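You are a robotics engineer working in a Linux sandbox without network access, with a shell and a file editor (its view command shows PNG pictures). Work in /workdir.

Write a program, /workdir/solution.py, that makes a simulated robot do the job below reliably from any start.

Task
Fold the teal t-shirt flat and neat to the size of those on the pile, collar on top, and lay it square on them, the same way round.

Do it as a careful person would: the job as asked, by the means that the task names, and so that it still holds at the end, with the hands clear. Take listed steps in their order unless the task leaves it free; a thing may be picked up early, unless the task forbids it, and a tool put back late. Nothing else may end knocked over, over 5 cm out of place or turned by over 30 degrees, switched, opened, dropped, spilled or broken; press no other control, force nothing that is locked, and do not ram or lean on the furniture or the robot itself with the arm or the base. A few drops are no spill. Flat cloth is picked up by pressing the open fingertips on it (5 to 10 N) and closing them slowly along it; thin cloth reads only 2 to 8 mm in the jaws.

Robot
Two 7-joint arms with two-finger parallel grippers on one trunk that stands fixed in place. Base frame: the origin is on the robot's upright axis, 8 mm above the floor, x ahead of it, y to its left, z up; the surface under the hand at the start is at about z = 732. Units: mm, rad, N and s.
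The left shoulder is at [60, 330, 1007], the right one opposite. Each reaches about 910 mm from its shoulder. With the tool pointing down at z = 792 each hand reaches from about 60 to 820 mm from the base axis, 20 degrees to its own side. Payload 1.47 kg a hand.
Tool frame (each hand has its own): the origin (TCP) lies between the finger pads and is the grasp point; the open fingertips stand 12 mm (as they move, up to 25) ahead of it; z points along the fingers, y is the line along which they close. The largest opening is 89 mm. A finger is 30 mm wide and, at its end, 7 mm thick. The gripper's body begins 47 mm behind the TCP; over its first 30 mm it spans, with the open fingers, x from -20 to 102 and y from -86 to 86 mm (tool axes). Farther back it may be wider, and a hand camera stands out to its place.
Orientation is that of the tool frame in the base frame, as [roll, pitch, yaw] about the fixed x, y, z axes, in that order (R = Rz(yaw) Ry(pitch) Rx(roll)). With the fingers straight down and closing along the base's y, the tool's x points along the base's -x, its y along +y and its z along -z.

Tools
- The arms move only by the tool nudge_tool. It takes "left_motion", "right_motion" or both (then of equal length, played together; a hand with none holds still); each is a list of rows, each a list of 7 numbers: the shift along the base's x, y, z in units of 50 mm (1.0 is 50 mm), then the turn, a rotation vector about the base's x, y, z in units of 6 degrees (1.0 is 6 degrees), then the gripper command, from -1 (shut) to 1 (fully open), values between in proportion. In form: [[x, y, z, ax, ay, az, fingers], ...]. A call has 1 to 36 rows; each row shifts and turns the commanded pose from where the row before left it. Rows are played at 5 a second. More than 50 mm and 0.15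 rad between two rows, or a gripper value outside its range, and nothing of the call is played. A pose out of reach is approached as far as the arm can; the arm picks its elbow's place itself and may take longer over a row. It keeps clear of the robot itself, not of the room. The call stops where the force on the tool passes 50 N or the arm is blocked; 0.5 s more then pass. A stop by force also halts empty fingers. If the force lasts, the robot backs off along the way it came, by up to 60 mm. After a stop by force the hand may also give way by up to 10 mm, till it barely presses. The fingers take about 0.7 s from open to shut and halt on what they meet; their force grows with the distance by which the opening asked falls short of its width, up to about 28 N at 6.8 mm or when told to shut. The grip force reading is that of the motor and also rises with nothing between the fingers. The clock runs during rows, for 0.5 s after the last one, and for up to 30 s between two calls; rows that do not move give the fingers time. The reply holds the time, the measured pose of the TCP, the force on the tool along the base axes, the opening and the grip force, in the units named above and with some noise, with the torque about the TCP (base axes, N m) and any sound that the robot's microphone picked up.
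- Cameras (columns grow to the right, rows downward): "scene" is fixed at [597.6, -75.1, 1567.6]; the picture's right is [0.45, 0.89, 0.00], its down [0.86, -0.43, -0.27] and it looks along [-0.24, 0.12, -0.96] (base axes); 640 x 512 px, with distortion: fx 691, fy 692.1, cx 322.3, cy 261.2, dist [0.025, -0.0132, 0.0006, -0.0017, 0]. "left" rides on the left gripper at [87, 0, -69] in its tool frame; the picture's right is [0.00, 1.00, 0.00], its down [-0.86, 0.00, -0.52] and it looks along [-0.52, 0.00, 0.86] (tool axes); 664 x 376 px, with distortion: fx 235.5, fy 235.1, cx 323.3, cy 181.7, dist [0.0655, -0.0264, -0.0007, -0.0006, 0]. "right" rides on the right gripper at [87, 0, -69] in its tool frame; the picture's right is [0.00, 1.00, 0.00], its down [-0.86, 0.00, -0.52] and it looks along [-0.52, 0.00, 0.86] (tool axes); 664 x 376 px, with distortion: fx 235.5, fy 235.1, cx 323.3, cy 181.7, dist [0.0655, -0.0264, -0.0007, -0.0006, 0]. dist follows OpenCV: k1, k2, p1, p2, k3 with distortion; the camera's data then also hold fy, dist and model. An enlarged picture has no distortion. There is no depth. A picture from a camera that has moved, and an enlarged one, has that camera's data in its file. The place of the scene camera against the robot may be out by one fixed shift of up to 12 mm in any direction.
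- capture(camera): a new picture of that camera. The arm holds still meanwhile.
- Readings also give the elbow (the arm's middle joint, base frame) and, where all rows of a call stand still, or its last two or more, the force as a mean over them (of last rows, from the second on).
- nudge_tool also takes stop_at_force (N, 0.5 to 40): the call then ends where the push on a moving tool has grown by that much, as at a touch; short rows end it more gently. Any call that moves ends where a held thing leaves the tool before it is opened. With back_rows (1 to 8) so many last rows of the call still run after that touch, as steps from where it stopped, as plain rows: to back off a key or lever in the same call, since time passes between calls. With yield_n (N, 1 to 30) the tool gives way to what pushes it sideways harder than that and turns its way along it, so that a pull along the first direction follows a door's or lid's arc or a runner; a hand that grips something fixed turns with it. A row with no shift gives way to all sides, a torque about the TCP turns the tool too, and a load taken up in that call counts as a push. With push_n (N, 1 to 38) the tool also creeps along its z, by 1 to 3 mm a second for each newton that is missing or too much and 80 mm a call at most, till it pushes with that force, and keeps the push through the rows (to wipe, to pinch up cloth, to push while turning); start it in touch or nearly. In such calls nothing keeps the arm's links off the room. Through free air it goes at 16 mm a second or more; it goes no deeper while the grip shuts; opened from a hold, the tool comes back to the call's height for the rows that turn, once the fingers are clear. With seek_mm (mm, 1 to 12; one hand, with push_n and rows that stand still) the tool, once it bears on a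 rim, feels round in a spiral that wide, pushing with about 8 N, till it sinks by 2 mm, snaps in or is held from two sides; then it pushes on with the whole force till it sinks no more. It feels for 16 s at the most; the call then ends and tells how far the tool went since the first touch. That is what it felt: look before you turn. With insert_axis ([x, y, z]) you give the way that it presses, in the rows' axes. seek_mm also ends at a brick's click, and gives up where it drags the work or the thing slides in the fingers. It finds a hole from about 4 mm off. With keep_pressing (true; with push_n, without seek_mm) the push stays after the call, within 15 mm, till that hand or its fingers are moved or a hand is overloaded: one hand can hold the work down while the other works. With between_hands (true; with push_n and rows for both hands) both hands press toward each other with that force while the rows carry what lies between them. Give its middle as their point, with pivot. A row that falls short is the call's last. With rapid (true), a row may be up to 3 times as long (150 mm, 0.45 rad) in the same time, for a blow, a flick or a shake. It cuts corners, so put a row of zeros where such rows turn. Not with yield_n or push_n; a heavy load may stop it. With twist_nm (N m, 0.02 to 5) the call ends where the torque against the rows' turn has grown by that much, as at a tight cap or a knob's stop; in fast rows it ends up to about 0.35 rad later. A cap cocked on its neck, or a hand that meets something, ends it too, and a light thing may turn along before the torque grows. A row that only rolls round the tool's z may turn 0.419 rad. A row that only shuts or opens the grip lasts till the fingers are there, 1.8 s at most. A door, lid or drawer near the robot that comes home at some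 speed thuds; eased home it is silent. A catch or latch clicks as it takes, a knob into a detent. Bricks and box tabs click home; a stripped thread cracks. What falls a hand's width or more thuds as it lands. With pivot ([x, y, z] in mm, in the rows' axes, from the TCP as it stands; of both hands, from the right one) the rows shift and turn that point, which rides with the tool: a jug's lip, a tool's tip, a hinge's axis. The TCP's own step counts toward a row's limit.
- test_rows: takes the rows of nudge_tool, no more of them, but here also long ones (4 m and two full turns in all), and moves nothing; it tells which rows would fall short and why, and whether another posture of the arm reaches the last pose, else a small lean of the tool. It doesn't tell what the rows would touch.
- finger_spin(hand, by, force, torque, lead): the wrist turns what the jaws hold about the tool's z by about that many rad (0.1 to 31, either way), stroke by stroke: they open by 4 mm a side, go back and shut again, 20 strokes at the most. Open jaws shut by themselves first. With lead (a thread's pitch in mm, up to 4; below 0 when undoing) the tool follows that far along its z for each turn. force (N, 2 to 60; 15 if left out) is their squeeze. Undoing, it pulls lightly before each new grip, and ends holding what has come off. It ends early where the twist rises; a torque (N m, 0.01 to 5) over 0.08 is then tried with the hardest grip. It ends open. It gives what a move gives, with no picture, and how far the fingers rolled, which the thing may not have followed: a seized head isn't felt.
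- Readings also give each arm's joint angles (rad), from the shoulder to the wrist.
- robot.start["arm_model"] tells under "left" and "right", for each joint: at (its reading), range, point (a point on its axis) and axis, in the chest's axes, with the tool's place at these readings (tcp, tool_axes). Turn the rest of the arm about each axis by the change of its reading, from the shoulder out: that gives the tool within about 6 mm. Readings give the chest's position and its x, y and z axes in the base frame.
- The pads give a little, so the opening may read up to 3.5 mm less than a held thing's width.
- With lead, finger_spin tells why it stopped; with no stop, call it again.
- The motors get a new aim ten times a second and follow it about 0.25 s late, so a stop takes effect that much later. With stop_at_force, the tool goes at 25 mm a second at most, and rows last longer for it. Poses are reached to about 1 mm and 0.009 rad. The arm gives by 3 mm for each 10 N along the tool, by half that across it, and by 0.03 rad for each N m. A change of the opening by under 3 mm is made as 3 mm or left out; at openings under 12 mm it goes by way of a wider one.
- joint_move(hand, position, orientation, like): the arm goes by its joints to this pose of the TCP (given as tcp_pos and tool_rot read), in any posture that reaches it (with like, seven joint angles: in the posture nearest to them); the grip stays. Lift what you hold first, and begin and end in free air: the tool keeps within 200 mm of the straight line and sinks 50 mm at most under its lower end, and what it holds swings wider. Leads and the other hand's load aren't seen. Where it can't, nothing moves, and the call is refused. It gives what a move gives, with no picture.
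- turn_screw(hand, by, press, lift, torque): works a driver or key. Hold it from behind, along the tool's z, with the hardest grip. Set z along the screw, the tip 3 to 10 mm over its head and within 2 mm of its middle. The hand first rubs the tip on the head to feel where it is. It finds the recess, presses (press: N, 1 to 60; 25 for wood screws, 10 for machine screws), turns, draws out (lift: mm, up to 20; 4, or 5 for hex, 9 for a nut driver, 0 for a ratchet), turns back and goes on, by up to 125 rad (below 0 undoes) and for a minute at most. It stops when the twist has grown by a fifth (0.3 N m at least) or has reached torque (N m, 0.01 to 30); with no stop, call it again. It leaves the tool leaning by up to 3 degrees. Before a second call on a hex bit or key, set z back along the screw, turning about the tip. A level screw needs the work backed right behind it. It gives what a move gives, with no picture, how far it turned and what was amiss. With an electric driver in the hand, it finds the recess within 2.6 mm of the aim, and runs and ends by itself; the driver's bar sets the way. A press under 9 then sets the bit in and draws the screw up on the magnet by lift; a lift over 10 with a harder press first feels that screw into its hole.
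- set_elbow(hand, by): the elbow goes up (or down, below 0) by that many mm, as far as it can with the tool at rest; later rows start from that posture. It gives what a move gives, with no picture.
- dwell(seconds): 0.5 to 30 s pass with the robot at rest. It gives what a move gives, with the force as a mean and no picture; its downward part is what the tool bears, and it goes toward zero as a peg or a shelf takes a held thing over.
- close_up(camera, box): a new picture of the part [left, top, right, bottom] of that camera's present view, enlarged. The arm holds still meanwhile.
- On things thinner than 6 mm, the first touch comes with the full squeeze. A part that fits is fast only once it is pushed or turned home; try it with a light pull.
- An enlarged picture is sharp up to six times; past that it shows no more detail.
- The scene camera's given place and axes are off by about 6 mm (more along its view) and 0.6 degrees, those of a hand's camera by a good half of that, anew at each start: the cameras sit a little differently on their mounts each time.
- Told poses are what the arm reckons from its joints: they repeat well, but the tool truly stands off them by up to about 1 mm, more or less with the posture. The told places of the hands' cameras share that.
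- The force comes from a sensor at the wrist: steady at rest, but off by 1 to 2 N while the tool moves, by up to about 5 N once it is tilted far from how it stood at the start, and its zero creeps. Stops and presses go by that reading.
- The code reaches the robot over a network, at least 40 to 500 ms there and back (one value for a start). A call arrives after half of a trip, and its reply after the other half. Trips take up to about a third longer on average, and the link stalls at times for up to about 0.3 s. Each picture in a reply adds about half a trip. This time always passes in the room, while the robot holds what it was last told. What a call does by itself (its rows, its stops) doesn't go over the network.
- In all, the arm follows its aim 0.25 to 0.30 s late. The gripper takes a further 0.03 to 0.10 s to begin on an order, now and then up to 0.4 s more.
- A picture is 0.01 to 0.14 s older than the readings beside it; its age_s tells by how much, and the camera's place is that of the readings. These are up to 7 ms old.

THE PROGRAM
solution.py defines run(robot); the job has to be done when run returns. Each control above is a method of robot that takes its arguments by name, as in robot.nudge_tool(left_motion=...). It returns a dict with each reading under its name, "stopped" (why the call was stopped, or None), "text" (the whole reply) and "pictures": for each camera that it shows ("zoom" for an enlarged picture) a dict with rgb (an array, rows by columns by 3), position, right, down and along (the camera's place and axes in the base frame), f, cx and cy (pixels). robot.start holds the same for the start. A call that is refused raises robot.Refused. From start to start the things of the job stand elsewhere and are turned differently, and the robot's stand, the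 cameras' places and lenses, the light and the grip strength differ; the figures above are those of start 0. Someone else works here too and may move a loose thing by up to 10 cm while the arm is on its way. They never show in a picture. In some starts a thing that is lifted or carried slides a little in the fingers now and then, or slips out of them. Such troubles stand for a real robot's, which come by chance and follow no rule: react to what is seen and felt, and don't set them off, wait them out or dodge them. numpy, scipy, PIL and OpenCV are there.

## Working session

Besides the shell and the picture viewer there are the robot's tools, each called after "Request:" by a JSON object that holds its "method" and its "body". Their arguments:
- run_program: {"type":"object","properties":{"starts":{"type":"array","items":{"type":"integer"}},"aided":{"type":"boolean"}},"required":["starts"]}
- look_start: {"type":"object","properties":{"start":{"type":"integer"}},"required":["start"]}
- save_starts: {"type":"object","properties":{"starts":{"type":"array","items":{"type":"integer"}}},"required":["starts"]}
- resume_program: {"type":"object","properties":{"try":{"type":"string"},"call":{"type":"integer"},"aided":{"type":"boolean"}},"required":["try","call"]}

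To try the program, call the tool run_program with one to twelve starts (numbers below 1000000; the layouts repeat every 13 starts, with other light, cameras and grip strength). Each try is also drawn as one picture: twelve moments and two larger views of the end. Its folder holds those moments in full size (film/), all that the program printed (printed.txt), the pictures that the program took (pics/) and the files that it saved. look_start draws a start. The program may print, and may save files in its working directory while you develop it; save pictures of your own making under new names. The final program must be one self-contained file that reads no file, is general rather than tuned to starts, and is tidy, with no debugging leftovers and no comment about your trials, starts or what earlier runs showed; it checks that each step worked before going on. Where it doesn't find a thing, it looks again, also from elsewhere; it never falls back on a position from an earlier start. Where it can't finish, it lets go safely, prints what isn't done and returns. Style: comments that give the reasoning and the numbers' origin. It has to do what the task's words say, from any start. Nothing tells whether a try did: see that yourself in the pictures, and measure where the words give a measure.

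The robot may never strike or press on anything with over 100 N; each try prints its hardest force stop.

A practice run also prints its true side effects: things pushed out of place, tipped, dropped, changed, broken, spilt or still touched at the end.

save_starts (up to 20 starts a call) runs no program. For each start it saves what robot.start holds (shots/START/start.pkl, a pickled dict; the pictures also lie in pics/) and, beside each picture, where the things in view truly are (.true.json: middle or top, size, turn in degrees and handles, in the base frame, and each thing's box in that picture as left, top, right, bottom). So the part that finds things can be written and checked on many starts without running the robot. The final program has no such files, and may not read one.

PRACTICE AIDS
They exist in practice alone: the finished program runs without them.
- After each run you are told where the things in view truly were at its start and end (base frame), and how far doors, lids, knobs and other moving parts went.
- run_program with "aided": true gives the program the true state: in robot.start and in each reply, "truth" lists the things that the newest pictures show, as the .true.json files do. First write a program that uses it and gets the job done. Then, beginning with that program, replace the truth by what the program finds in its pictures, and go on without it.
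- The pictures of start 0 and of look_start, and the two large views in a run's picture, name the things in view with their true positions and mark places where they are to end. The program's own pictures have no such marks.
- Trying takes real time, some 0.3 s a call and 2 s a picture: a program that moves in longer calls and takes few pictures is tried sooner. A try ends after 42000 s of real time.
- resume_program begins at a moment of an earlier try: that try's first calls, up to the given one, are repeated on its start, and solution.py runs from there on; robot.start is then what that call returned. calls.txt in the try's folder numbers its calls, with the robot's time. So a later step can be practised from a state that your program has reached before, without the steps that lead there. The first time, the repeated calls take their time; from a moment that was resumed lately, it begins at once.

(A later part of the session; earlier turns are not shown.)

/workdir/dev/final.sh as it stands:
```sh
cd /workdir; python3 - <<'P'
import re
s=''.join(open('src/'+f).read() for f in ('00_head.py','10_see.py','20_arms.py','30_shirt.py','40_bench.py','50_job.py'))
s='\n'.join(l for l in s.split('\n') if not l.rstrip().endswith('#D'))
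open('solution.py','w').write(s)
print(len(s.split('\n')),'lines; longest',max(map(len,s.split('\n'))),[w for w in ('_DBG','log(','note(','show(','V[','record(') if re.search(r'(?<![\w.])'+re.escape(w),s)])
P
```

```bash
cd /workdir; cat src/40_bench.py
```

```text
# ------------------------------------------------------------------ the bench

EYE_HEIGHT = 520.0   # from here a hand camera shows the whole flat shirt clear of its fingers
LEAST_PIXELS = 1500  # half of the heaped shirt, seen from 0.7 m


class Grip:
    """A pinch: the pose with the jaws open, the pose with them shut, and the held spot in tool axes."""

    def __init__(self, hand, start, shut, closing, spot, strain):
        self.hand, self.start, self.shut, self.closing, self.strain = hand, start, shut, closing, strain
        self.place, self.z = spot[:2], spot[2]
        self.spot = (spot - shut.point) @ shut.rot

    def pose(self, spot, turned):
        """The pose that brings the held spot there, with the tool turned from how it took hold."""
        rot = turned @ self.shut.rot
        return Pose(spot - rot @ self.spot, rot, 0)


class Bench:
    """The table, the pile on it, and the plain things the hands do there."""

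    def __init__(self, robot):
        self.robot = robot
        self.arms = Arms(robot)
        self.z = 750.0           # the usual height of a table, till it is seen and felt
        self.pile_height = 42.0  # likewise for a pile of two shirts
        self.where = None        # the shirt's last known place
        self.pile = None         # the frame of the pile's top shirt
        self.plan = None         # the grid for these two maps of distances:
        self.table_map = self.pile_map = None

    def at(self, place, height):
        return np.array([place[0], place[1], self.z + height])

    def on_table(self, places):
        """How far places lie within the table's edge."""
        return self.plan.read(self.table_map, places)

    def off_pile(self, places):
        """How far places lie outside the pile's top shirt."""
        return self.plan.read(self.pile_map, places)

    def room(self, places):
        """Distance from the table's edge or the pile, whose lower shirts stick out a little."""
        return np.minimum(self.on_table(places), self.off_pile(places) - 20)

    def ground(self, place):
        return self.pile_height if self.off_pile(place) < 0 else 0

    def free_place(self, near, radius, cost):
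        """The place with this much room round it that is nearest, counting cost(places) as distance."""
        places = self.plan.xy[::2, ::2].reshape(-1, 2)
        return places[np.argmin(norm(places - near) + 10 * lack(self.room(places), radius) + cost(places))]

    def go(self, path):
        stopped = self.arms.go(path)
        if stopped:
            raise Setback(stopped)

    # Finding things

    def survey(self):
        """Finds the shirt, the table's height and edges, and the pile."""
        arms, first = self.arms, self.robot.start["pictures"]
        pictures = [arms.prepared(hand, first[hand]) for hand in HANDS]
        self.search(pictures + [balanced(first["scene"])])
        # The nearer hand can bring the shirt some 220 mm closer to the other before the table ends.
        if arms.distance(OTHER[arms.nearer(self.where)], self.where) > REACH + 220:
            raise GiveUp("only one hand reaches the shirt, and spreading it out takes two")
        self.settle(self.viewpoints(self.where))
        near = [arms.picture(hand) for hand in HANDS]
        # Two sight lines to the heap give a first height, close enough to start feeling for the table.
        heap = meeting_point([p["position"] for p in near], [rays(p, middle_pixel(shirt_pixels(p)))[0] for p in near])
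        log('heap', heap) #D
        self.where, self.z = heap[:2], heap[2]
        self.map_table(pictures + near)
        self.spot_pile(near)
        self.feel_table(Sight(near, self.where, self.z))
        for aside in (0, -300, 300):
            if aside:
                near.append(self.look_down(self.where + aside * leftward(unit(self.where))))
            self.map_table(pictures + near)
            if self.spot_pile(near) and self.measure_pile():
                break
        else:
            raise GiveUp("there is no pile of folded shirts in view")
        # The middle of a folded shirt lies 2 mm lower than its collar and folds.
        self.pile_height = self.feel(arms.nearer(self.pile.origin), self.pile.origin, self.pile_height) + 2 - self.z
        show('table', self.plan, self.plan.lay(near[-1], self.z, near[-1]['rgb'])[0], [self.table_edge, self.pile.place(FOLDED)]) #D

    def look_down(self, place, height=EYE_HEIGHT):
        """One picture from straight above a place."""
        hand = self.arms.nearer(place)
        self.arms.go([(self.viewpoints(place, hand, height), BRISK)])
        return self.arms.picture(hand)

    def search(self, pictures=()):
        """Finds the shirt roughly: in these pictures, or else by looking all round the robot at arm's length."""
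        around = (self.look_down(620 * direction(angle)) for angle in np.radians((0, -45, -90, -20, 20, 45, 90)))
        for picture in itertools.chain(sorted(pictures, key=lambda p: -shirt_pixels(p).sum()), around):
            pixels = shirt_pixels(picture)
            if pixels.sum() > LEAST_PIXELS:
                self.where = on_plane(picture, middle_pixel(pixels), self.z)[0]
                return
        raise GiveUp("there is no teal shirt in view")

    def settle(self, poses):
        """Takes the arms to these poses in their easiest posture. One may have to wait for the other."""
        waiting = list(poses)
        for hand in 2 * waiting:
            if hand in waiting:
                with contextlib.suppress(self.robot.Refused):
                    self.arms.swing_to(hand, poses[hand])
                    waiting.remove(hand)
        if waiting:
            self.arms.go([(poses, BRISK)])

    def map_table(self, pictures):
        self.plan = plan = Top(self.where, 900, 5.0)
        seen = np.zeros((plan.size, plan.size), bool)
        for picture in pictures:
            shirt = shirt_pixels(picture)
            if shirt.sum() > LEAST_PIXELS:
                patch = grown(table_pixels(picture["rgb"], shirt, picture["clear"]), 3)  # blur ate the rim
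                seen |= plan.lay(picture, self.z, patch.astype(np.float32))[0] > 0.5
        if not seen.any():
            raise GiveUp("the shirt does not lie on a table")
        edge = cv2.convexHull(plan.outline(seen).astype(np.float32))[:, 0]
        self.table_edge = edge #D
        self.table_map, self.pile_map = plan.depth(plan.fill(edge)), np.full(seen.shape, NEVER)

    def pile_colour(self, top, picture):
        """Where a picture shows the pile's top shirt. Its outline is that of its rounded edges, 10 mm down."""
        _, printed = cloth_score(picture["rgb"])
        colour = coloured(picture["rgb"]) & ~grown(printed, 3) & picture["clear"]
        laid = top.lay(picture, self.z + self.pile_height - 10, colour.astype(np.float32))[0]
        return (laid > 0.5) & (self.on_table(top.xy) > -30)

    def spot_pile(self, pictures):
        """Finds the pile roughly: the largest patch on the table that has a strong colour but is not the shirt."""
        pile = largest(opened(np.any([self.pile_colour(self.plan, picture) for picture in pictures], 0), 4))
        if pile.any():
            self.pile, self.pile_map = Frame(self.plan.point(middle_pixel(pile)), 0), -self.plan.depth(pile)
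        return pile.any()

    def measure_pile(self):
        """Measures the pile from straight above, where its height does not shift its outline."""
        place = self.pile.origin
        for height in (380, EYE_HEIGHT, 380, 450):  # close up first; from higher if part of it is out of view
            top = Top(place, 320, 2.0)
            mask = self.pile_colour(top, self.look_down(place, height))
            mask &= grown(largest(opened(mask, 12)), 12)
            if not mask.any():
                continue
            edge = top.outline(mask)
            pile, miss = fit_folded(edge, np.radians(cv2.minAreaRect(np.float32(edge))[2] + np.arange(0, 360, 90)))
            place = pile.origin
            log('pile', pile.origin, np.degrees(wrap(pile.angle)), miss, np.ptp(pile.own(top.outline(mask)), axis=0), _DBG.get('pile')) #D
            if miss < 2 * top.pitch and 0.75 < top.area(mask) / FOLDED_AREA < 1.15:
                self.pile, self.pile_map = pile, -self.plan.depth(self.plan.fill(pile.place(FOLDED)))
                return True
        return False

    def pile_moved(self, picture, margin):
        """Whether a picture shows the pile beyond its known outline, or bare table within it."""
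        top = Top(self.pile.origin, 260, 4.0)
        colour = opened(self.pile_colour(top, picture), 3)
        # What is dark is a hand, and hides the pile as the shirt does.
        shown = picture["clear"] & ~grown(cloth_score(picture["rgb"])[0] > TEAL, 6) & (picture["rgb"].min(2) > 90)
        bare = ~colour & (top.lay(picture, self.z + self.pile_height - 10, shown.astype(np.float32))[0] > 0.99)
        off = self.off_pile(top.xy)
        beyond = ndimage.binary_propagation(colour & (off < 0), mask=colour) & (off > margin)
        log('pile moved?', top.area(beyond), top.area(bare & (off < -margin))) #D
        return top.area(beyond | bare & (off < -margin)) > 1000  # a strip of 5 mm along one side

    def feel(self, hand, place, height):
        """Touches what the pictures put at this height, to within 40 mm; returns its true z."""
        arms = self.arms
        above = arms.eased(hand, Pose(self.at(place, height + 40), tool(bearing(arms.outward(hand, place))), 18))
        high = arms.eased(hand, above.moved(100 * UP))
        self.go([({hand: high}, BRISK), ({hand: above}, 30)])
        if not arms.go([({hand: above.moved(-100 * UP)}, 3)], stop_at_force=4):  # twice the sensor's error
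            raise GiveUp("the table is not where the pictures put it")
        z = arms.measured(hand).lowest()
        log('felt', self.z + height, z) #D
        self.go([({hand: high}, CARRY)])
        return z

    def feel_table(self, sight):
        """Finds the table's height by touching a place near the hand where it stands upright and meets nothing else."""
        places = self.plan.xy[::4, ::4].reshape(-1, 2)
        room = np.minimum(self.room(places), cKDTree(sight.top.xy[sight.mask][::7]).query(places)[0])
        cost = (norm(places - self.arms.aim["left"].point[:2]) + 50 * self.arms.lean_needed("left", places, self.z)
                + 20 * lack(room, 130))
        self.z = self.feel("left", places[np.argmin(cost)], 0)
        self.arms.floor = self.z + 110  # a wrist's radius, and room for the pile under it

    def aside(self, busy, places):
        """The pose, by hand, that keeps an idle hand 350 mm to the side while the busy ones work at these places."""
        poses = {}
        for hand in set(HANDS) - set(busy):
            home = self.arms.shoulder[hand][1]
            out = max(np.max(np.sign(home) * np.asarray(places)[:, 1]) + 350, abs(home))
            point = self.at((420, np.sign(home) * out), 400)
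            poses[hand] = self.arms.eased(hand, Pose(point, tool(bearing(self.arms.outward(hand, point)), 0.3), WIDE))
        return poses

    def viewpoints(self, place, only=None, height=EYE_HEIGHT):
        """Poses that look at a place: from both sides, or with only one hand from straight above."""
        hands = [only] if only else HANDS
        views = self.aside(hands, [place])
        for hand in hands:
            eye = place if only else place + (-40, 200 if hand == "left" else -200)
            views[hand] = self.arms.viewpoint(hand, self.at(eye, height), self.at(place, 0))
        return views

    def look(self, height=8):
        """Looks at the shirt, whose edges lie about this high over its support, till all of it is in view."""
        arms, sight = self.arms, None
        for _ in range(3):
            # On the pile it is seen just as the pile was measured, so that the camera's errors cancel.
            ground = self.ground(self.where)
            only = arms.nearer(self.pile.origin) if ground else None
            views = self.viewpoints(self.where, only)
            if any(norm(arms.aim[hand].point - pose.point) > 50 for hand, pose in views.items()):
                arms.go([(views, BRISK)])
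            self.settle({hand: pose for hand, pose in views.items() if arms.cramped(hand)})
            pictures = {hand: arms.picture(hand) for hand in ([only] if only else HANDS)}
            try:
                sight = Sight(pictures.values(), self.where, self.z + ground + height)
            except Setback:
                self.search()
                continue
            self.where = sight.centre
            if sight.whole and self.ground(self.where) == ground:
                break
        if sight is None:
            raise GiveUp("the shirt is not on the table")
        record(self, sight, list(pictures.values())[0], only or 'left', ground + height) #D
        if not ground and self.pile_moved(pictures[arms.nearer(self.pile.origin)], 30):
            self.measure_pile()
        return sight

    # What is easy for the hands. Costs count in degrees of the tool's lean: 100 is awkward, 200 hardly possible.

    def hands_for(self, a, b):
        """Which hand takes which of two places so that the arms do not cross."""
        return min((HANDS, HANDS[::-1]), key=lambda hands: sum(map(self.arms.distance, hands, (a, b))))

    def abreast(self, left, right):
        """1 if hands at these places stand side by side, 0 if one is behind the other, below 0 if crossed."""
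        ahead = sum(direction(bearing((left + right) / 2 - self.arms.shoulder[hand][:2])) for hand in HANDS)
        return np.sin(bearing(left - right) - bearing(ahead))

    def strain(self, hand, places):
        """The cost of a pinch at these places. Past 34 degrees only a finger's corner bites, so it soars there."""
        lean = self.arms.lean_needed(hand, places, self.z)
        return lean + np.clip(6 * (lean - 34), 0, 300) + lack(self.arms.distance(hand, places), 300) / 2

    def effort(self, *places):
        """The strain of getting a hand to each of one or two places, with the arms uncrossed."""
        efforts = []
        for hands in itertools.permutations(HANDS, len(places)):
            at = dict(zip(hands, places))
            crossed = len(at) == 2 and self.abreast(at["left"], at["right"]) < -0.6
            efforts.append(NEVER * crossed + sum(self.strain(hand, place) for hand, place in at.items()))
        return np.min(efforts, 0, initial=2 * NEVER)

    # Taking hold and letting go

    def grips(self, place, across, opening, slack, sweep=True, rake=0.0, hands=HANDS):
        """The ways to pinch at place, shutting along `across` or up to slack off it.

        With sweep, one finger stays at the place and the other comes to it, moving along `across`;
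        rake lifts the first of them, for thick cloth. Far places need a lean. The tool leans only
        about its closing line, so that both fingertips still meet the table."""
        found = []
        for hand in hands:
            if self.on_table(place) < 5 or self.arms.lean_needed(hand, place, self.z) == NEVER:
                continue
            outward, spot = bearing(self.arms.outward(hand, place)), self.at(place, self.ground(place))
            own = []
            for flip, off in itertools.product((0, np.pi), np.linspace(-slack, slack, 7)):
                heading = wrap(bearing(leftward(across)) + flip + off - outward)
                if abs(heading) > WRIST_TURN:
                    continue
                closing = direction(bearing(across) + off)
                # Leant farther, the camera (one way) or the wrist (the other) would near the table.
                for lean in np.radians(np.arange(-18, 49, 6)):
                    rot = swing(closing, rake) @ tool(outward + heading, lean)
                    # A leaning finger touches with its rear corner, so that is what goes to the place.
                    ahead = 0.7 * FINGER_HALF * np.clip(lean / 0.35, -1, 1) * direction(outward + heading)
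                    shut = Pose(self.at(place + ahead, 0), rot, 0).resting(spot[2])
                    travel = sweep * opening / 2 * rot[:, 1] * np.sign(rot[:2, 1] @ closing)
                    start = shut.moved(-travel, opening).resting(spot[2])
                    if self.arms.reaches(hand, start) and self.clear_of_pile(start):
                        own.append(Grip(hand, start, shut, closing, spot, abs(lean) + abs(off) + abs(heading) / 20))
            found += sorted(own, key=lambda grip: grip.strain)[:24]
        return found

    def edge_grips(self, edge, inward, bite, slack, **options):
        """The ways to take an edge: one finger holds the cloth down, the other turns the edge up against it.

        That one sets out 10 mm beyond the edge, which allows for the cameras' errors."""
        return self.grips(edge + bite * inward, inward, bite + 10, slack, **options)

    def heap_grips(self, corner, inward, bite, **options):
        """The ways to take a crumpled corner: between both fingers, at almost any angle."""
        return self.grips(corner + bite * inward, leftward(inward), 50, 1.35, sweep=False, **options)

    def clear_of_pile(self, pose):
        """Whether the fingers are over the pile, or beside it and the 15 mm by which its lower shirts stick out."""
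        fingers = np.array([(x, y * (pose.opening / 2 + thick), z) for x in (-FINGER_HALF, FINGER_HALF)
                            for y in (-1, 1) for thick, z in ((7, 0), (20, -self.pile_height))])
        return (pose.lowest() > self.z + self.pile_height - 1
                or self.off_pile(pose.point[:2] + fingers @ pose.rot[:2].T).min() > 16)

    def spares_pile(self, steps):
        return all(self.clear_of_pile(a[hand].towards(b[hand], share))
                   for a, b in zip(steps, steps[1:]) for hand in a for share in (0.33, 0.66, 1))

    def held(self, grip, place, height, turned=STRAIGHT):
        """The pose that holds the pinched spot there, leant as reach demands, with the camera off the table."""
        pose = grip.pose(self.at(place, height), turned)
        dip = np.arcsin(-pose.rot[2, 0]) - 0.4  # tipped by 0.4 rad towards its camera, the body is 25 mm up
        if dip > 0:
            pose.rot = swing(unit(pose.rot[:2, 0]), dip) @ pose.rot
        pose = grip.pose(self.at(place, height), self.arms.eased(grip.hand, pose).rot @ grip.shut.rot.T)
        ground = self.ground(place)
        return pose.resting(max(pose.lowest(), self.z + np.clip(height, ground, ground + 12)))

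    def twisted(self, grip, place, angle):
        """The tool's turn about the upright by this angle, or as far as the wrist follows at that place."""
        heading = wrap(bearing(grip.shut.rot[:, 0]) - bearing(self.arms.outward(grip.hand, place)))
        return turn(UP, np.clip(heading + angle, -WRIST_TURN, WRIST_TURN) - heading)

    def choose(self, spots, route, tests=8, steady=0.7):
        """The easiest grips on one or two spots that can follow a route, with the poses along it.

        route(spot's number, grip) gives the (place, height, turn of the tool) to pass; steady weighs
        a lean on the way against one in taking hold."""
        arms = self.arms

        def able(number, grips):
            for grip in grips:
                steps = route(number, grip)
                poses = [self.held(grip, *step) for step in steps]
                if all(arms.stretch(grip.hand, pose) < arms.span + 8 for pose in poses):
                    leant = max(norm(turn_between(turned @ grip.shut.rot, pose.rot))
                                for (_, _, turned), pose in zip(steps, poses))
                    yield grip.strain + steady * leant + (arms.stretch(grip.hand, grip.shut) / 900) ** 2, grip, poses

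        choices = []
        for choice in itertools.product(*itertools.starmap(able, enumerate(spots))):
            costs, grips, poses = zip(*choice)
            gap = np.inf
            if len(grips) == 2:
                gap = 0 if grips[0].hand == grips[1].hand else min(a.gap(b) for a, b in zip(*poses))
            if gap > HAND_GAP:
                steps = [{grip.hand: pose for grip, pose in zip(grips, step)} for step in zip(*poses)]
                choices.append((sum(costs) + 3 / gap, {grip.hand: grip for grip in grips}, steps))
        refused = []
        for _, grips, steps in sorted(choices, key=lambda choice: choice[0]):
            # When the same hands have failed at the same spots again and again, the others get their turn.
            if refused.count(list(grips)) >= tests:
                continue
            path = self.approach(grips, steps) + [({hand: grip.start for hand, grip in grips.items()}, CARRY)]
            path += [(step, CARRY) for step in steps]
            if arms.hands_clear(path + self.rise(steps[-1])) and self.spares_pile(steps):
                if arms.can(path):
                    log('grips', _, [(h, int(np.degrees(bearing(g.shut.rot[:, 0]))), int(np.degrees(np.arcsin(np.clip(g.shut.rot[2, 0], -1, 1)))), int(np.degrees(np.arccos(np.clip(-steps[-1][h].rot[2, 2], -1, 1))))) for h, g in grips.items()]) #D
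                    return grips, steps
                refused.append(list(grips))
        log('no way', [len(s) for s in spots], len(choices), len(refused)) #D
        raise OutOfReach("the hands cannot get to the cloth there")

    def drawn_back(self, hand, pose, height):
        """A pose above this one and nearer to the hand's own shoulder, where it is not under the other arm."""
        return self.arms.eased(hand, pose.moved(np.append(-0.5 * height * self.arms.outward(hand, pose.point), height)))

    def approach(self, grips, steps):
        """The path that brings the open jaws over any heap to just above the cloth, and an idle hand out of the way."""
        high = {hand: self.drawn_back(hand, grip.start, 85) for hand, grip in grips.items()}
        high.update(self.aside(grips, [self.where] + [pose.point[:2] for step in steps for pose in step.values()]))
        return [(high, BRISK), ({hand: grip.start.moved(24 * UP) for hand, grip in grips.items()}, 40)]

    def pinch(self, grips, steps, heap=False, layers=0.0, deeper=0.0, least=EMPTY):
        """Presses the open fingertips on the cloth and shuts them along it, rising by `layers` at the end.

        The cloth must then keep the jaws `least` apart."""
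        arms = self.arms
        path = self.approach(grips, steps)
        # The arm gives 0.3 mm for each N, so flat cloth gets 5 to 8 N when the fingertips are sent 1.2 mm under
        # the table top. A leaning tool gives more; a folded shirt is thicker and needs less.
        level = {hand: (-0.5 if layers else -1.2 - min(2 * norm(grip.shut.rot[:2, 2]), 0.8)) - deeper
                 for hand, grip in grips.items()}

        def pressed(hands):
            return {hand: grips[hand].start.moved(level[hand] * UP) for hand in hands}

        if heap:  # its thickness is unknown and has to be felt
            self.go(path)
            path, feeling = [], list(grips)
            while feeling and (stopped := arms.go([(pressed(feeling), 5)], stop_at_force=5)):
                for hand in list(feeling):
                    height = arms.aim[hand].lowest() - grips[hand].z
                    if f"{OTHER[hand]} hand" not in stopped or height < 3:
                        level[hand] = max(height - 2.5, -1.5)
                        feeling.remove(hand)
        path.append((pressed(grips), 8.2))
        for share in (0.25, 0.5, 0.75, 1, 1):
            rise = layers * max(2 * share - 1, 0)
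            path.append(({hand: grip.start.towards(grip.shut, share).resting(grip.z + level[hand] + rise)
                          for hand, grip in grips.items()}, 20))
        self.go(path)
        if min(arms.measured(hand).opening for hand in grips) < least:
            self.go(self.release({hand: arms.aim[hand].moved(5 * UP) for hand in grips},
                                 [-grip.closing for grip in grips.values()], 20 + 3 * layers))
            raise Setback("the jaws caught too little cloth")

    def check_hold(self, hands):
        for hand in hands:
            if not self.arms.holds(hand):
                raise Setback(f"the {hand} hand has lost the cloth")

    def release(self, poses, outwards, stroke, opening=26, levelled=True):
        """The legs that undo a pinch: the outer finger draws off, the inner one strokes the edge flat.

        The jaws then come level and open wider, so that no cloth goes up with them."""
        ajar, off, clear = {}, {}, {}
        for (hand, pose), outward in zip(poses.items(), outwards):
            closing = pose.rot[:, 1] * np.sign(pose.rot[:2, 1] @ outward)
            level = swing(unit(closing[:2]), -np.arcsin(closing[2]) * levelled) @ pose.rot
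            for leg, way, rot, jaws, rise in ((ajar, 0, pose.rot, opening, 0), (off, stroke, pose.rot, 44, 0),
                                              (clear, stroke + 12, level, 60, 14)):
                for share in np.linspace(1, 0, 11):  # beside the pile the stroke is cut short
                    point = pose.point + share * (jaws / 2 * closing + np.append(way * outward, 0))
                    leg[hand] = self.arms.eased(hand, Pose(point, rot, jaws)).resting(pose.lowest() + rise)
                    if self.clear_of_pile(leg[hand]):
                        break
        return [(ajar, 12), (off, 14), (clear, 22)] + self.rise(clear)

    def rise(self, poses):
        """The legs from the cloth back to where the hands see it: up along the fingers, then each to its own side."""
        above, back = {}, {}
        for hand, pose in poses.items():
            above[hand] = self.arms.eased(hand, pose.moved(45 * np.append(-pose.rot[:2, 2], 1)))
            aside = np.sign(self.arms.shoulder[hand][1]) * leftward(self.arms.outward(hand, pose.point))
            back[hand] = self.drawn_back(hand, above[hand].moved(np.append(40 * aside, 0)), 60)
        return [(above, 26), (back, BRISK), (self.viewpoints(self.where), BRISK)]

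    def slide(self, sight, goal, twist):
        """Lays one hand's open fingertips on the folded shirt, slides it to the goal and turns it there."""
        arms = self.arms
        options = []
        for hand, by in itertools.product(HANDS, (twist, twist - np.sign(twist) * 2 * np.pi)):
            first = bearing(arms.outward(hand, goal)) - by / 2
            places = np.linspace(sight.centre, goal, 3)[[0, 1, 2, 2, 2, 2, 2]]
            poses = [Pose(self.at(place, 0), tool(first + by * share), WIDE)
                     for place, share in zip(places, (0, 0, 0, 0.25, 0.5, 0.75, 1))]
            options.append((abs(by) + max(arms.stretch(hand, pose) for pose in poses) / 100, hand, poses))
        for _, hand, poses in sorted(options, key=lambda option: option[0]):
            path = [({hand: poses[0].resting(self.z + 140), **self.aside([hand], [sight.centre, goal])}, BRISK),
                    ({hand: poses[0].resting(self.z + 30)}, 35)]
            if arms.can(path + [({hand: pose.resting(self.z + 8)}, 20) for pose in poses]):
                break
        else:
            raise OutOfReach("no hand can turn the shirt where it lies")
        self.go(path)
        # The pads grip cloth far better than the table does, so a light touch takes all of it along.
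        arms.go([({hand: poses[0].resting(self.z + 1)}, 4)], stop_at_force=3.5)
        level = arms.aim[hand].lowest()
        self.where = goal
        log('spin', hand, sight.centre, goal, level - self.z) #D
        self.go([({hand: pose.resting(level)}, 20) for pose in poses[1:]] + self.rise({hand: poses[-1].resting(level)}))
        _DBG['name'] = 'spun' #D

    def let_go(self):
        """Sets down what hangs from the hands, on free table in easy reach, opens them and takes them up."""
        arms, now = self.arms, dict(self.arms.aim)
        holding = [hand for hand in HANDS if arms.holds(hand) and now[hand].point[2] > self.z + 130]
        if holding:
            middle = np.mean([now[hand].point[:2] for hand in holding], 0)
            self.where = self.free_place(middle, CUFF_TOP[0], lambda places: 10 * sum(
                arms.lean_needed(hand, places + offset, self.z)
                for hand in HANDS for offset in (0, now[hand].point[:2] - middle)))
            over = {hand: arms.eased(hand, pose.moved(np.append(self.where - middle, 0))) for hand, pose in now.items()}
            down = {hand: arms.eased(hand, over[hand].resting(self.z + 70)) for hand in holding}  # a heap's height
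            arms.go([(over, CARRY), (down, 35)])
        ajar = {hand: pose.moved(3 * UP, max(pose.opening, 35)) for hand, pose in arms.aim.items()}
        above = {hand: self.drawn_back(hand, pose, lack(pose.point[2], self.z + 180)) for hand, pose in ajar.items()}
        arms.go([(ajar, 25), (above, 35)])

    def recover(self):
        """After a setback: lets go, and goes back to look at the shirt with the arms in their easiest posture."""
        self.let_go()
        views = self.viewpoints(self.where)
        self.arms.go([(views, BRISK)])
        self.settle(views)
```

```bash
cd /workdir; sed -n 108,330p src/50_job.py
```

```text
        def poses(both):
            return {hand: self.held(grip, *mine) for (hand, grip), mine in zip(grips.items(), both)}

        self.pinch(grips, steps, heap)
        self.go([(steps[0], 30)] + [(lifted, 60) for lifted in steps[1:4]])
        self.check_hold(HANDS)
        # 2.5 N pulls the edge straight. The hands run on a little, and a pinch lets go at about 6 N.
        widest = min(span + give, 520)  # from a corner of the hem to the other side's cuff
        arms.go([(poses(over(grip, run, widest, top) for grip in grips.values()), 4)], stop_at_force=2.5)
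        self.check_hold(HANDS)
        taut = norm(np.subtract(*(arms.aim[hand].point + arms.aim[hand].rot @ grips[hand].spot for hand in HANDS)))
        log('span', taut - 10) #D
        path = [(poses(both), CARRY) for both in zip(*(trail(grip, taut - 10) for grip in grips.values()))]
        self.where = lay.place(0, depth / 2)
        self.go(path + self.release(path[-1][0], [-lay.along] * 2, 22))
        return lay.along

    @staticmethod
    def face_down(sight, left, right):
        """The sides of the line between two held places on which the shirt may be laid, to come face down."""
        side = leftward(unit(left - right)) @ (sight.centre - left)
        if abs(side) < 90:  # it is still a heap, and may fall open either way
            return 1, -1
        return [-np.sign(side) if sight.print_area > PRINT_AREA / 6 else np.sign(side)]

    def by_corners(self, sight, corners, heap):
        spots = []
        for hand, corner in zip(HANDS, corners):
            inward = sight.inward(corner)
            spots.append(self.heap_grips(corner, inward, 16, hands=[hand]) if heap
                         else self.edge_grips(corner, inward, 30, 1.0, hands=[hand]))
        # Corners not much farther apart than the hem is long let the shirt hang at full length. Held wider,
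        # as by its sleeves, it hangs less deep, and a heap's corners lie between the two.
        if not heap and norm(corners[0] - corners[1]) <= 2 * HEM[0] + 40:
            span, depth, shape = 2 * HEM[0] - 40, NECK[1], OUTLINE - (0, 15)
        else:
            span, depth = (380, 370) if heap else (450, 350)
            shape = np.array([(-1, 0), (1, 0), (0.8, 1), (-0.8, 1)]) * (span / 2 + 30, depth - 20)
        lays = self.places_to_lay(shape, span, self.face_down(sight, *corners),
                                  lambda lay: 0.7 * self.effort(*(lay.place(u, depth - 50) for u in (150, -150))))
        return self.spread(spots, depth, lays, 260, 0.95 * depth, heap=True)

    @staticmethod
    def corner_pairs(sight, trailing):
        """Pairs of corners to take a shapeless shirt by, best first.

        What hung lowest, and now trails, is the shirt's other end, so taking its two corners soon leads to the hem."""
        way = np.zeros(2) if trailing is None else trailing
        pairs = sorted(itertools.combinations(sight.tips(), 2),
                       key=lambda pair: -norm(pair[0] - pair[1]) - sum(pair) @ way)
        if trailing is not None:
            pairs.insert(0, [sight.edge[np.argmax(sight.edge @ (way + side * leftward(way)))] for side in (0.8, -0.8)])
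        return [(a, b) for a, b in pairs if norm(a - b) > 120][:6]  # two hands need that much room

    def by_shoulders(self, sight, shoulders, neck):
        """Hung by its shoulders, the shirt loses its twists and its sleeves fall out."""
        span = norm(shoulders[0] - shoulders[1])
        depth = np.interp(span / 2, (NECK[0], CUFF_TOP[0]), (NECK[1], CUFF_TOP[1])) + 10  # its weight stretches it
        shape = (0, depth - 25) - np.clip(OUTLINE, (-HEM[0], 0), (HEM[0], NECK[1]))
        belly = neck.place((0, -330))  # towards here the jaws shut square to the shoulders' seams
        spots = [self.edge_grips(place, unit(belly - place), 18, 1.0, hands=[hand])
                 for hand, place in zip(HANDS, shoulders)]
        lays = self.places_to_lay(shape, span, self.face_down(sight, *shoulders),
                                  lambda lay: self.folding_effort(lambda u, v: lay.place(u, depth - 25 - v)))
        return self.spread(spots, depth, lays, 70, 1.06 * depth)  # a little dragging pulls it smooth

    def drag(self, sight, corner, stages):
        """Takes the shirt with one hand by a corner, carries that through (place, height) stages and lets it go."""
        inward = sight.inward(corner)
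        grips, steps = self.choose([self.heap_grips(corner, inward, 22)],
                                   lambda _, grip: [(*stage, STRAIGHT) for stage in [(grip.place, 30)] + stages])
        self.pinch(grips, steps, heap=True)
        self.where = (stages[-2][0] + stages[-1][0]) / 2 if len(stages) > 2 else sight.centre
        self.go([(step, CARRY) for step in steps] + self.release(steps[-1], [-inward], 0))

    def bring(self, sight, pair, trailing):
        """Drags the one of two corners that its hand hardly gets to into that hand's reach."""
        hand, corner = max(zip(HANDS, pair), key=lambda option: self.strain(*option))
        goal = self.free_place(corner, WIDE / 2, lambda places: 6 * self.strain(hand, places))
        log('bring', hand, corner, goal) #D
        # Dragged by more than half of its width, the shirt gathers into a rope.
        if self.strain(hand, corner) < 30 or not 30 < norm(goal - corner) < 260:
            raise OutOfReach("dragging a corner would not help")
        self.drag(sight, corner, [(goal, 30), (goal, 8)])
        return trailing

    def fetch(self, sight):
        """Lifts the shirt with one hand, by whatever corner it reaches, and trails it out between the two hands."""
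        # It hangs 520 mm deep at most, and is laid out over half of that.
        far = OTHER[self.arms.nearer(sight.centre)]
        start = self.free_place(sight.centre, 90, lambda places: (
            3 * self.strain(far, places) + 2 * np.abs(self.arms.distance(far, places) - 550)))
        end = self.free_place(sight.centre, 130, lambda places: (
            3 * self.effort(places, np.broadcast_to(start, places.shape)) + 5 * np.abs(norm(places - start) - 260)))
        log('fetch', start, end) #D
        for corner in sorted(sight.tips(), key=self.effort) + [sight.edge[0]]:
            if V['mess'] is not None: corner = sight.centre + V['mess']; V['mess'] = None; end = start #D
            with contextlib.suppress(OutOfReach):
                return self.drag(sight, corner, [(sight.centre, 520), (start, 520), (start, 400), (end, 30)])
        raise GiveUp("the hands cannot get to the shirt")

    def open_out(self, sight, ways):
        """Spreads the shirt in the first of these ways that is in reach; returns that way and where it then trails."""
        for step, pair, more in ways:
            _DBG['name'] = step.__name__.replace('by_', ''); log('by', _DBG['name']) #D
            with contextlib.suppress(OutOfReach):
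                return step, step(sight, pair if self.hands_for(*pair) == HANDS else pair[::-1], more)
        _DBG['name'] = 'fetch'; log('by fetch') #D
        return self.fetch, self.fetch(sight)

    def as_flat(self, sight, neck, limit):
        """The shirt's frame if it lies flat and face down where it can be folded, else None."""
        shirt = Frame(neck.place((0, -NECK[1])), neck.angle)
        borne = self.on_table(shirt.place(BODY_TRACE)) > 0  # what overhangs droops out of shape
        if borne.mean() < 0.6 or sight.print_area > PRINT_AREA / 10:
            return None
        shirt, miss = fit_outline(sight.edge, BODY_TRACE[borne], [shirt])
        body, effort = shirt.place(BODY_TRACE), self.folding_effort(lambda u, v: shirt.place((u, v)))
        log('flat?', miss, min(sight.reach(shirt, (side, 0), 200, 380) for side in (1, -1)), effort, sight.area, self.room(shirt.place(BODY_TRACE)).min()) #D
        clear = self.on_table(body).min() > -SIDE_SPOTS[0, 1] and self.off_pile(body).min() > 5
        return shirt if miss < limit and effort < 520 and clear else None  # shoulders out of reach cost more

    def flatten(self):
        """Gets the shirt flat and face down where it can be folded; returns the sight of it and its frame."""
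        # A flat body misses its outline by 2 to 3 mm, one with a tucked corner by 4. What hanging does not cure
        # is put up with in the end. A curled sleeve does no harm, as it ends up inside the folds.
        trailing, hung, failed, limit = None, 0, 0, 3.2
        for _ in range(16):
            sight, ways = self.look(4), []
            # Without its sleeves and a corner the shirt still covers three quarters of its area.
            if sight.area > 0.74 * FLAT_AREA and (neck := sight.neck()):
                if hung and (shirt := self.as_flat(sight, neck, limit)):
                    return sight, shirt
                trailing = -neck.along
                if hung < 2:
                    ways.append((self.by_shoulders, sight.beside(neck, 165), neck))  # just beyond the sleeves' seams
            ways += [(self.by_corners, pair, trailing is None) for pair in self.corner_pairs(sight, trailing)]
            if ways and trailing is not None:
                ways.insert(1, (self.bring, ways[0][1], trailing))
            if V['mess'] is not None: ways = [] #D
            try:
                step, trailing = self.open_out(sight, ways[max(failed - 1, 0):])  # after two failures, another way
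                hung, failed = {self.by_shoulders: hung + 1, self.bring: hung}.get(step, 0), 0
                limit += 0.35 * (step == self.by_shoulders)
            except Setback:
                log('setback', __import__('sys').exc_info()[1]) #D
                self.recover()
                trailing, failed = None, failed + 1
        self.look() #D
        raise GiveUp("the shirt would not lie flat")

    # Folding. A repeated attempt bites a little farther in and presses a little harder.

    def fold(self, spots, route, way, stroke, attempt):
        grips, steps = self.choose(spots, route)
        self.pinch(grips, steps, deeper=0.5 * attempt, least=1.7)  # a doubled edge reads 2 mm; less slips out
        self.go([(step, 35) for step in steps])
        path = self.release(steps[-1], [way] * 2, stroke)
        room = self.arms.hands_clear(path) and self.arms.can(path)  # under the other arm a hand has to stay tipped
        self.go(self.release(steps[-1], [way] * 2, stroke, levelled=room))

    @staticmethod
    def as_strip(shirt, touched, folded, sight):
        """Checks that the shirt lies flat with these sides folded in; returns the sight of it and its frame."""
        unmoved = np.all([side * BODY_TRACE[:, 0] < CREASE - 18 for side in touched], 0)
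        creases = [(side * CREASE, v) for side in folded for v in range(10, 400, 20)]
        shirt, miss = fit_outline(sight.edge, np.vstack([BODY_TRACE[unmoved], *creases]),
                                  [shirt, Frame(sight.centre - NECK[1] / 2 * shirt.along, shirt.angle)])
        own = shirt.own(sight.edge)
        log('widths', miss, np.ptp(own[:, 1]), np.array([[sight.reach(shirt, (s, 0), v - 10, v + 10) for v in (15, 100, 200, 300, 385)] for s in (1, -1)])) #D
        if miss > 6.5 or abs(np.ptp(own[:, 1]) - NECK[1]) > SIZE_LIMIT:  # twice the miss of a flat body
            raise Setback("the shirt no longer lies flat")
        for side in touched:
            narrowest = min(sight.reach(shirt, (side, 0), v - 10, v + 10) for v in (100, 200, 300, 385))
            # The first crease may run 3 degrees askew, for the second is made parallel to it.
            widest = np.max(side * own[:, 0] - (len(folded) < 2) * 0.05 * (NECK[1] - own[:, 1]))
            if narrowest < WIDTH / 2 - SIZE_LIMIT or side in folded and 2 * widest > WIDTH + SIZE_LIMIT:
                raise Setback("a side is not folded as it should be")
        return sight, shirt

    def fold_side(self, side, sight, shirt, attempt):
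        """Folds in what still sticks out on one side: by cuff and hem at once, or else by the first of them."""
        out = side * shirt.across
        own = shirt.own(sight.edge)
        # A sleeve that hangs over the table's edge is taken by its root. It doubles back, and is turned in next time.
        overhung = self.on_table(shirt.place(SIDE_SPOTS[1] * (side, 1))) < -20
        doubled = overhung and sight.reach(shirt, (side, 0), 190, 210) < HEM[0] - 25
        # The cuff is taken just below its outermost point, and high enough for the shoulder to come along.
        outermost = own[np.argmax(side * own[:, 0] * (own[:, 1] > ARMPIT[1] - 20)), 1]
        cuff = np.clip(outermost - 10, 295, 300 if overhung and not doubled else 345)
        hem = 45 + 8 * attempt
        other = sight.reach(shirt, (-side, 0), hem, hem + 20)
        second = other < HEM[0] - 25

        def spot(v):
            edge = sight.edge_along(shirt.place((0, v)), out)
            edge = edge - lack(self.on_table(edge), 12) * out
            log('side', shirt.own(edge).round()) #D
            if side * shirt.own(edge)[0] < landing(v)[0] + (18 if doubled and v == cuff else 30):
                raise OutOfReach("nothing sticks out there")
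            return self.edge_grips(edge, -out, (22 if v == hem else 18) + 3 * attempt, 0.8)

        def landing(v):
            # The crease and the height of letting go. The second hem makes up for a wide first one, and
            # the second cuff is dropped from over the first, which a stroke would crumple.
            if v == hem:
                return CREASE - second * max(other - CREASE - 4, 0), 7
            return (CREASE - 2, 26) if second else (CREASE, 9)

        def route(number, grip):
            crease, end = landing(marks[number])
            # Jaws set askew bite deeper with one corner. On the way they come square, and tip over with the cloth.
            skew = bearing(-out) - bearing(grip.closing)
            now = side * shirt.own(grip.place)[0]
            flat = SIDE_SPOTS[1, 0] - 25 if doubled and marks[number] == cuff else now
            radius = (now + flat) / 2 - crease - FINGER_HALF * abs(np.sin(skew))
            tipped = swing(out, 0.5) @ tool(bearing(grip.shut.rot[:, 0]) + skew)
            # At half the height of a circle the cloth stays slack, and does not drag the shirt along.
            return arch(grip.place, -2 * radius * out, 15 + radius / 2, end, turn_between(grip.shut.rot, tipped))

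        for marks in [(cuff, hem)] * (attempt < 3) + [(cuff,), (CUFF_LOW[1] + 25,), (hem,)]:
            with contextlib.suppress(OutOfReach):
                return self.fold([spot(v) for v in marks], route, -out, 15, attempt)
```

```bash
cd /workdir; cp -r src old/src_v13; bash dev/final.sh; python3 dev/lint.py; cp solution.py old/final_v13.py; python3 -c "import solution"
```

```text
1717 lines; longest 120 []
```

Request:
{"method": "run_program", "body": {"starts": [224,225,226,227,228,229,230,231,232,233,234,235]}}

```text
start 224: the simulator could not run this start; take another

start 225: the simulator could not run this start; take another

start 226: the simulator could not run this start; take another

start 227: the simulator could not run this start; take another

start 228: the simulator could not run this start; take another

start 229: the simulator could not run this start; take another

start 230: the simulator could not run this start; take another

start 231: the simulator could not run this start; take another

start 232: the simulator could not run this start; take another

start 233: the simulator could not run this start; take another

start 234: the program ran to its end; ended at 215 s after 89 calls; force stops 0; side effects: none; picture: runs/047_start234/film.png
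truly, at the start (base frame, mm): teal t-shirt middle [485.0, -14.0, 770.0], its own corners (two of the hem, then the upper outer ends) [[497.0, -28.0, 746.0], [496.0, 39.0, 746.0], [495.0, 81.0, 750.0], [506.0, -110.0, 746.0]], the middle of its top edge [542.0, 87.0, 746.0], 24% lying open; folded orange t-shirt middle [407.0, -289.0, 776.0], turned -102.0 degrees; folded white t-shirt middle [417.0, -292.0, 755.0], turned -104.0 degrees
truly, at the end (base frame, mm): teal t-shirt middle [400.0, -283.0, 797.0], its own corners (two of the hem, then the upper outer ends) [[482.0, -271.0, 796.0], [467.0, -333.0, 796.0], [411.0, -266.0, 799.0], [422.0, -308.0, 801.0]], the middle of its top edge [517.0, -302.0, 788.0], 28% lying open; folded orange t-shirt middle [407.0, -289.0, 776.0], turned -102.0 degrees; folded white t-shirt middle [417.0, -292.0, 755.0], turned -104.0 degrees

start 235: the simulator could not run this start; take another
```

```bash
cd /workdir; ls -d runs/047* runs/048* 2>/dev/null; ls runs/047_start234 | head; cat runs/047_start234/printed.txt | tail -5; df -h /workdir /tmp | cat; free -g | head -2; nproc; uptime; cmp solution.py old/final_v13.py && echo same; du -sh runs
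```

```text
runs/047_start224
runs/047_start225
runs/047_start226
runs/047_start227
runs/047_start228
runs/047_start229
runs/047_start230
runs/047_start231
runs/047_start232
runs/047_start233
runs/047_start234
runs/047_start235
calls.txt
film
film.png
pics
printed.txt
solution.py
Filesystem      Size  Used Avail Use% Mounted on
/dev/vda        252G  5.8G   76G   8% /
/dev/vda        252G  5.8G   76G   8% /
               total        used        free      shared  buff/cache   available
Mem:               3           0           3           0           0           3
2
 19:14:24 up 21:33,  0 users,  load average: 0.03, 0.05, 0.07
same
3.7G	runs
```

View /workdir/runs/047_start234/film.png

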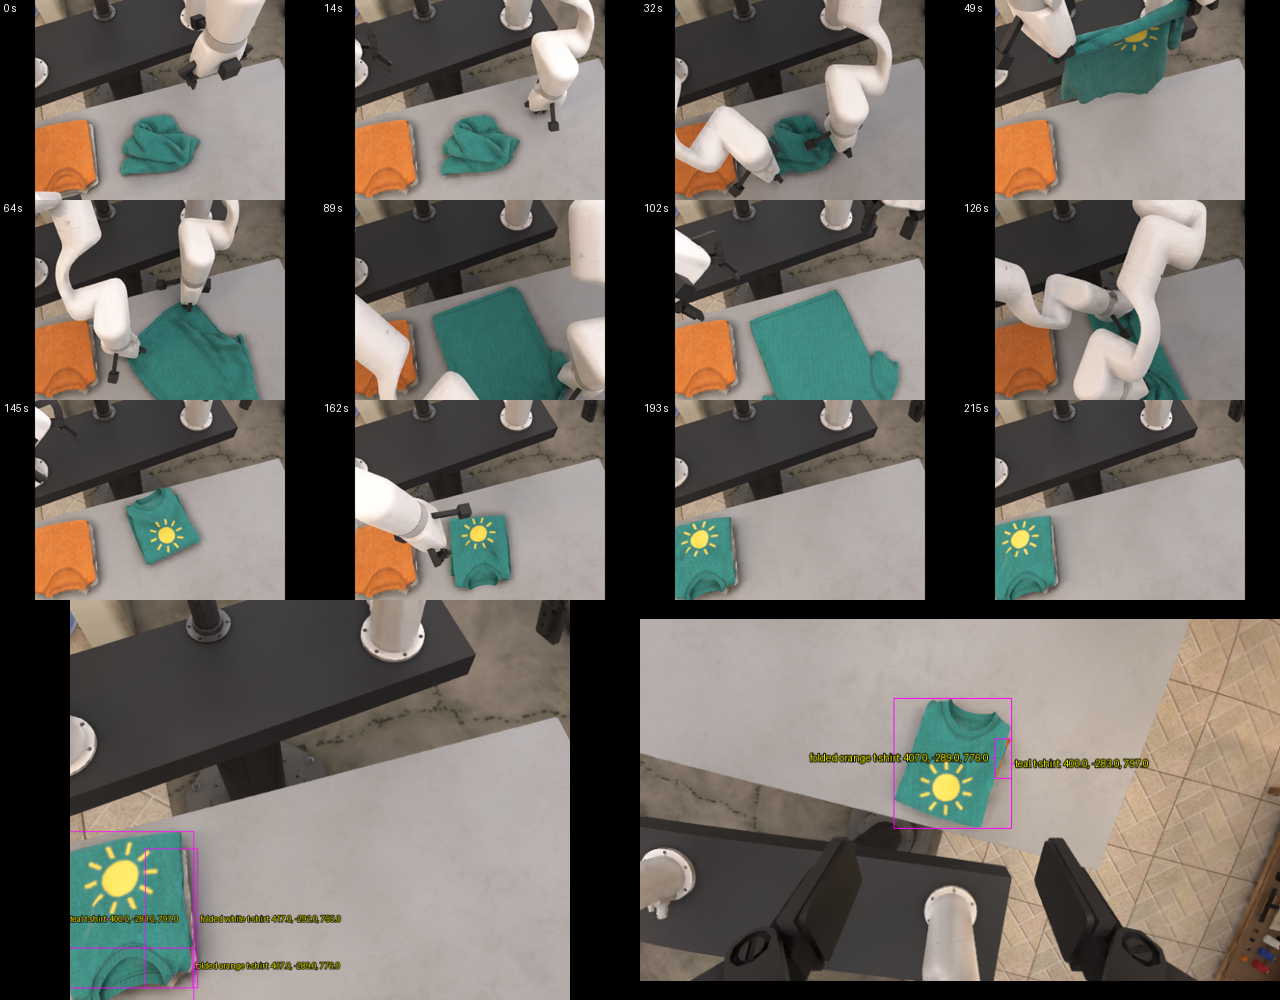

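```bash
cd /workdir; for d in runs/047*; do echo "$d: $(ls $d | tr '\n' ' ') pics=$(ls $d/pics 2>/dev/null | wc -l) calls=$(cat $d/calls.txt 2>/dev/null | wc -l)"; done; ls -la --time-style=full-iso runs/047_start224 runs/047_start235 runs/047_start234; ls -d runs/040* runs/042* 2>/dev/null
```

```text
runs/047_start224: pics printed.txt solution.py  pics=58 calls=0
runs/047_start225: pics printed.txt solution.py  pics=50 calls=0
runs/047_start226: pics printed.txt solution.py  pics=58 calls=0
runs/047_start227: pics printed.txt solution.py  pics=56 calls=0
runs/047_start228: pics printed.txt solution.py  pics=54 calls=0
runs/047_start229: pics printed.txt solution.py  pics=48 calls=0
runs/047_start230: pics printed.txt solution.py  pics=50 calls=0
runs/047_start231: pics printed.txt solution.py  pics=56 calls=0
runs/047_start232: pics printed.txt solution.py  pics=50 calls=0
runs/047_start233: pics printed.txt solution.py  pics=62 calls=0
runs/047_start234: calls.txt film film.png pics printed.txt solution.py  pics=52 calls=89
runs/047_start235: pics printed.txt solution.py  pics=48 calls=0
runs/047_start224:
total 116
drwxr-xr-x   4 agent agent  4096 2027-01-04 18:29:44.090472445 +0000 .
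drwxr-xr-x 231 agent agent 12288 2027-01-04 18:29:47.238472578 +0000 ..
drwxr-xr-x   2 agent agent  4096 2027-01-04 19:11:32.124777488 +0000 .link
drwxr-xr-x   2 agent agent  4096 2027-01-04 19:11:31.133057348 +0000 pics
-rw-r--r--   1 agent agent     0 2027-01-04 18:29:44.062472444 +0000 printed.txt
-rw-r--r--   1 agent agent 93050 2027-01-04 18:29:43.698828423 +0000 solution.py

runs/047_start234:
total 1292
drwxr-xr-x   4 agent agent    4096 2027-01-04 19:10:53.754576611 +0000 .
drwxr-xr-x 231 agent agent   12288 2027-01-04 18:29:47.238472578 +0000 ..
-rw-r--r--   1 agent agent    1825 1970-01-01 00:00:00.000000000 +0000 calls.txt
drwxr-xr-x   2 agent agent    4096 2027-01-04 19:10:53.710576609 +0000 film
-rw-r--r--   1 agent agent 1197482 1970-01-01 00:00:00.000000000 +0000 film.png
drwxr-xr-x   2 agent agent    4096 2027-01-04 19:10:30.012407691 +0000 pics
-rw-r--r--   1 agent agent       0 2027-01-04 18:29:44.046860022 +0000 printed.txt
-rw-r--r--   1 agent agent   93050 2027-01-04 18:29:43.665903619 +0000 solution.py

runs/047_start235:
total 116
drwxr-xr-x   4 agent agent  4096 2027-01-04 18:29:06.774470871 +0000 .
drwxr-xr-x 231 agent agent 12288 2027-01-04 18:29:47.238472578 +0000 ..
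drwxr-xr-x   2 agent agent  4096 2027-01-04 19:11:49.752132126 +0000 .link
drwxr-xr-x   2 agent agent  4096 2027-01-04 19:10:05.734202746 +0000 pics
-rw-r--r--   1 agent agent     0 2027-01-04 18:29:06.759245102 +0000 printed.txt
-rw-r--r--   1 agent agent 93050 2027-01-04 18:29:06.373782886 +0000 solution.py
```

```bash
cd /workdir; cat > dev/last.py <<'P'
import sys,glob,cv2,numpy as np
ims=[]
for d in sorted(glob.glob('runs/'+sys.argv[1]),key=lambda d:int(d.split('start')[1])):
    f=sorted(glob.glob(d+'/pics/*.png'))[-1]
    im=cv2.imread(f); 
    hsv=cv2.cvtColor(im,cv2.COLOR_BGR2HSV); m=((hsv[...,0]>72)&(hsv[...,0]<100)&(hsv[...,1]>90)).astype(np.uint8)
    n,l,st,c=cv2.connectedComponentsWithStats(m); i=1+np.argmax(st[1:,4]); x,y,w,h=st[i,:4]; r=int(max(w,h)*0.5+22); cx,cy=x+w//2,y+h//2
    p=cv2.copyMakeBorder(im,300,300,300,300,cv2.BORDER_CONSTANT)[cy-r+300:cy+r+300,cx-r+300:cx+r+300]
    p=cv2.resize(p,(380,380),interpolation=cv2.INTER_CUBIC); cv2.putText(p,d.split('start')[1],(4,18),0,0.6,(0,0,255),2); ims.append(p)
while len(ims)%4: ims.append(np.zeros_like(ims[0]))
cv2.imwrite('view/o.png',np.vstack([np.hstack(ims[i:i+4]) for i in range(0,len(ims),4)]))
P
python3 dev/last.py '047_*'
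```

```text
(no output)
```

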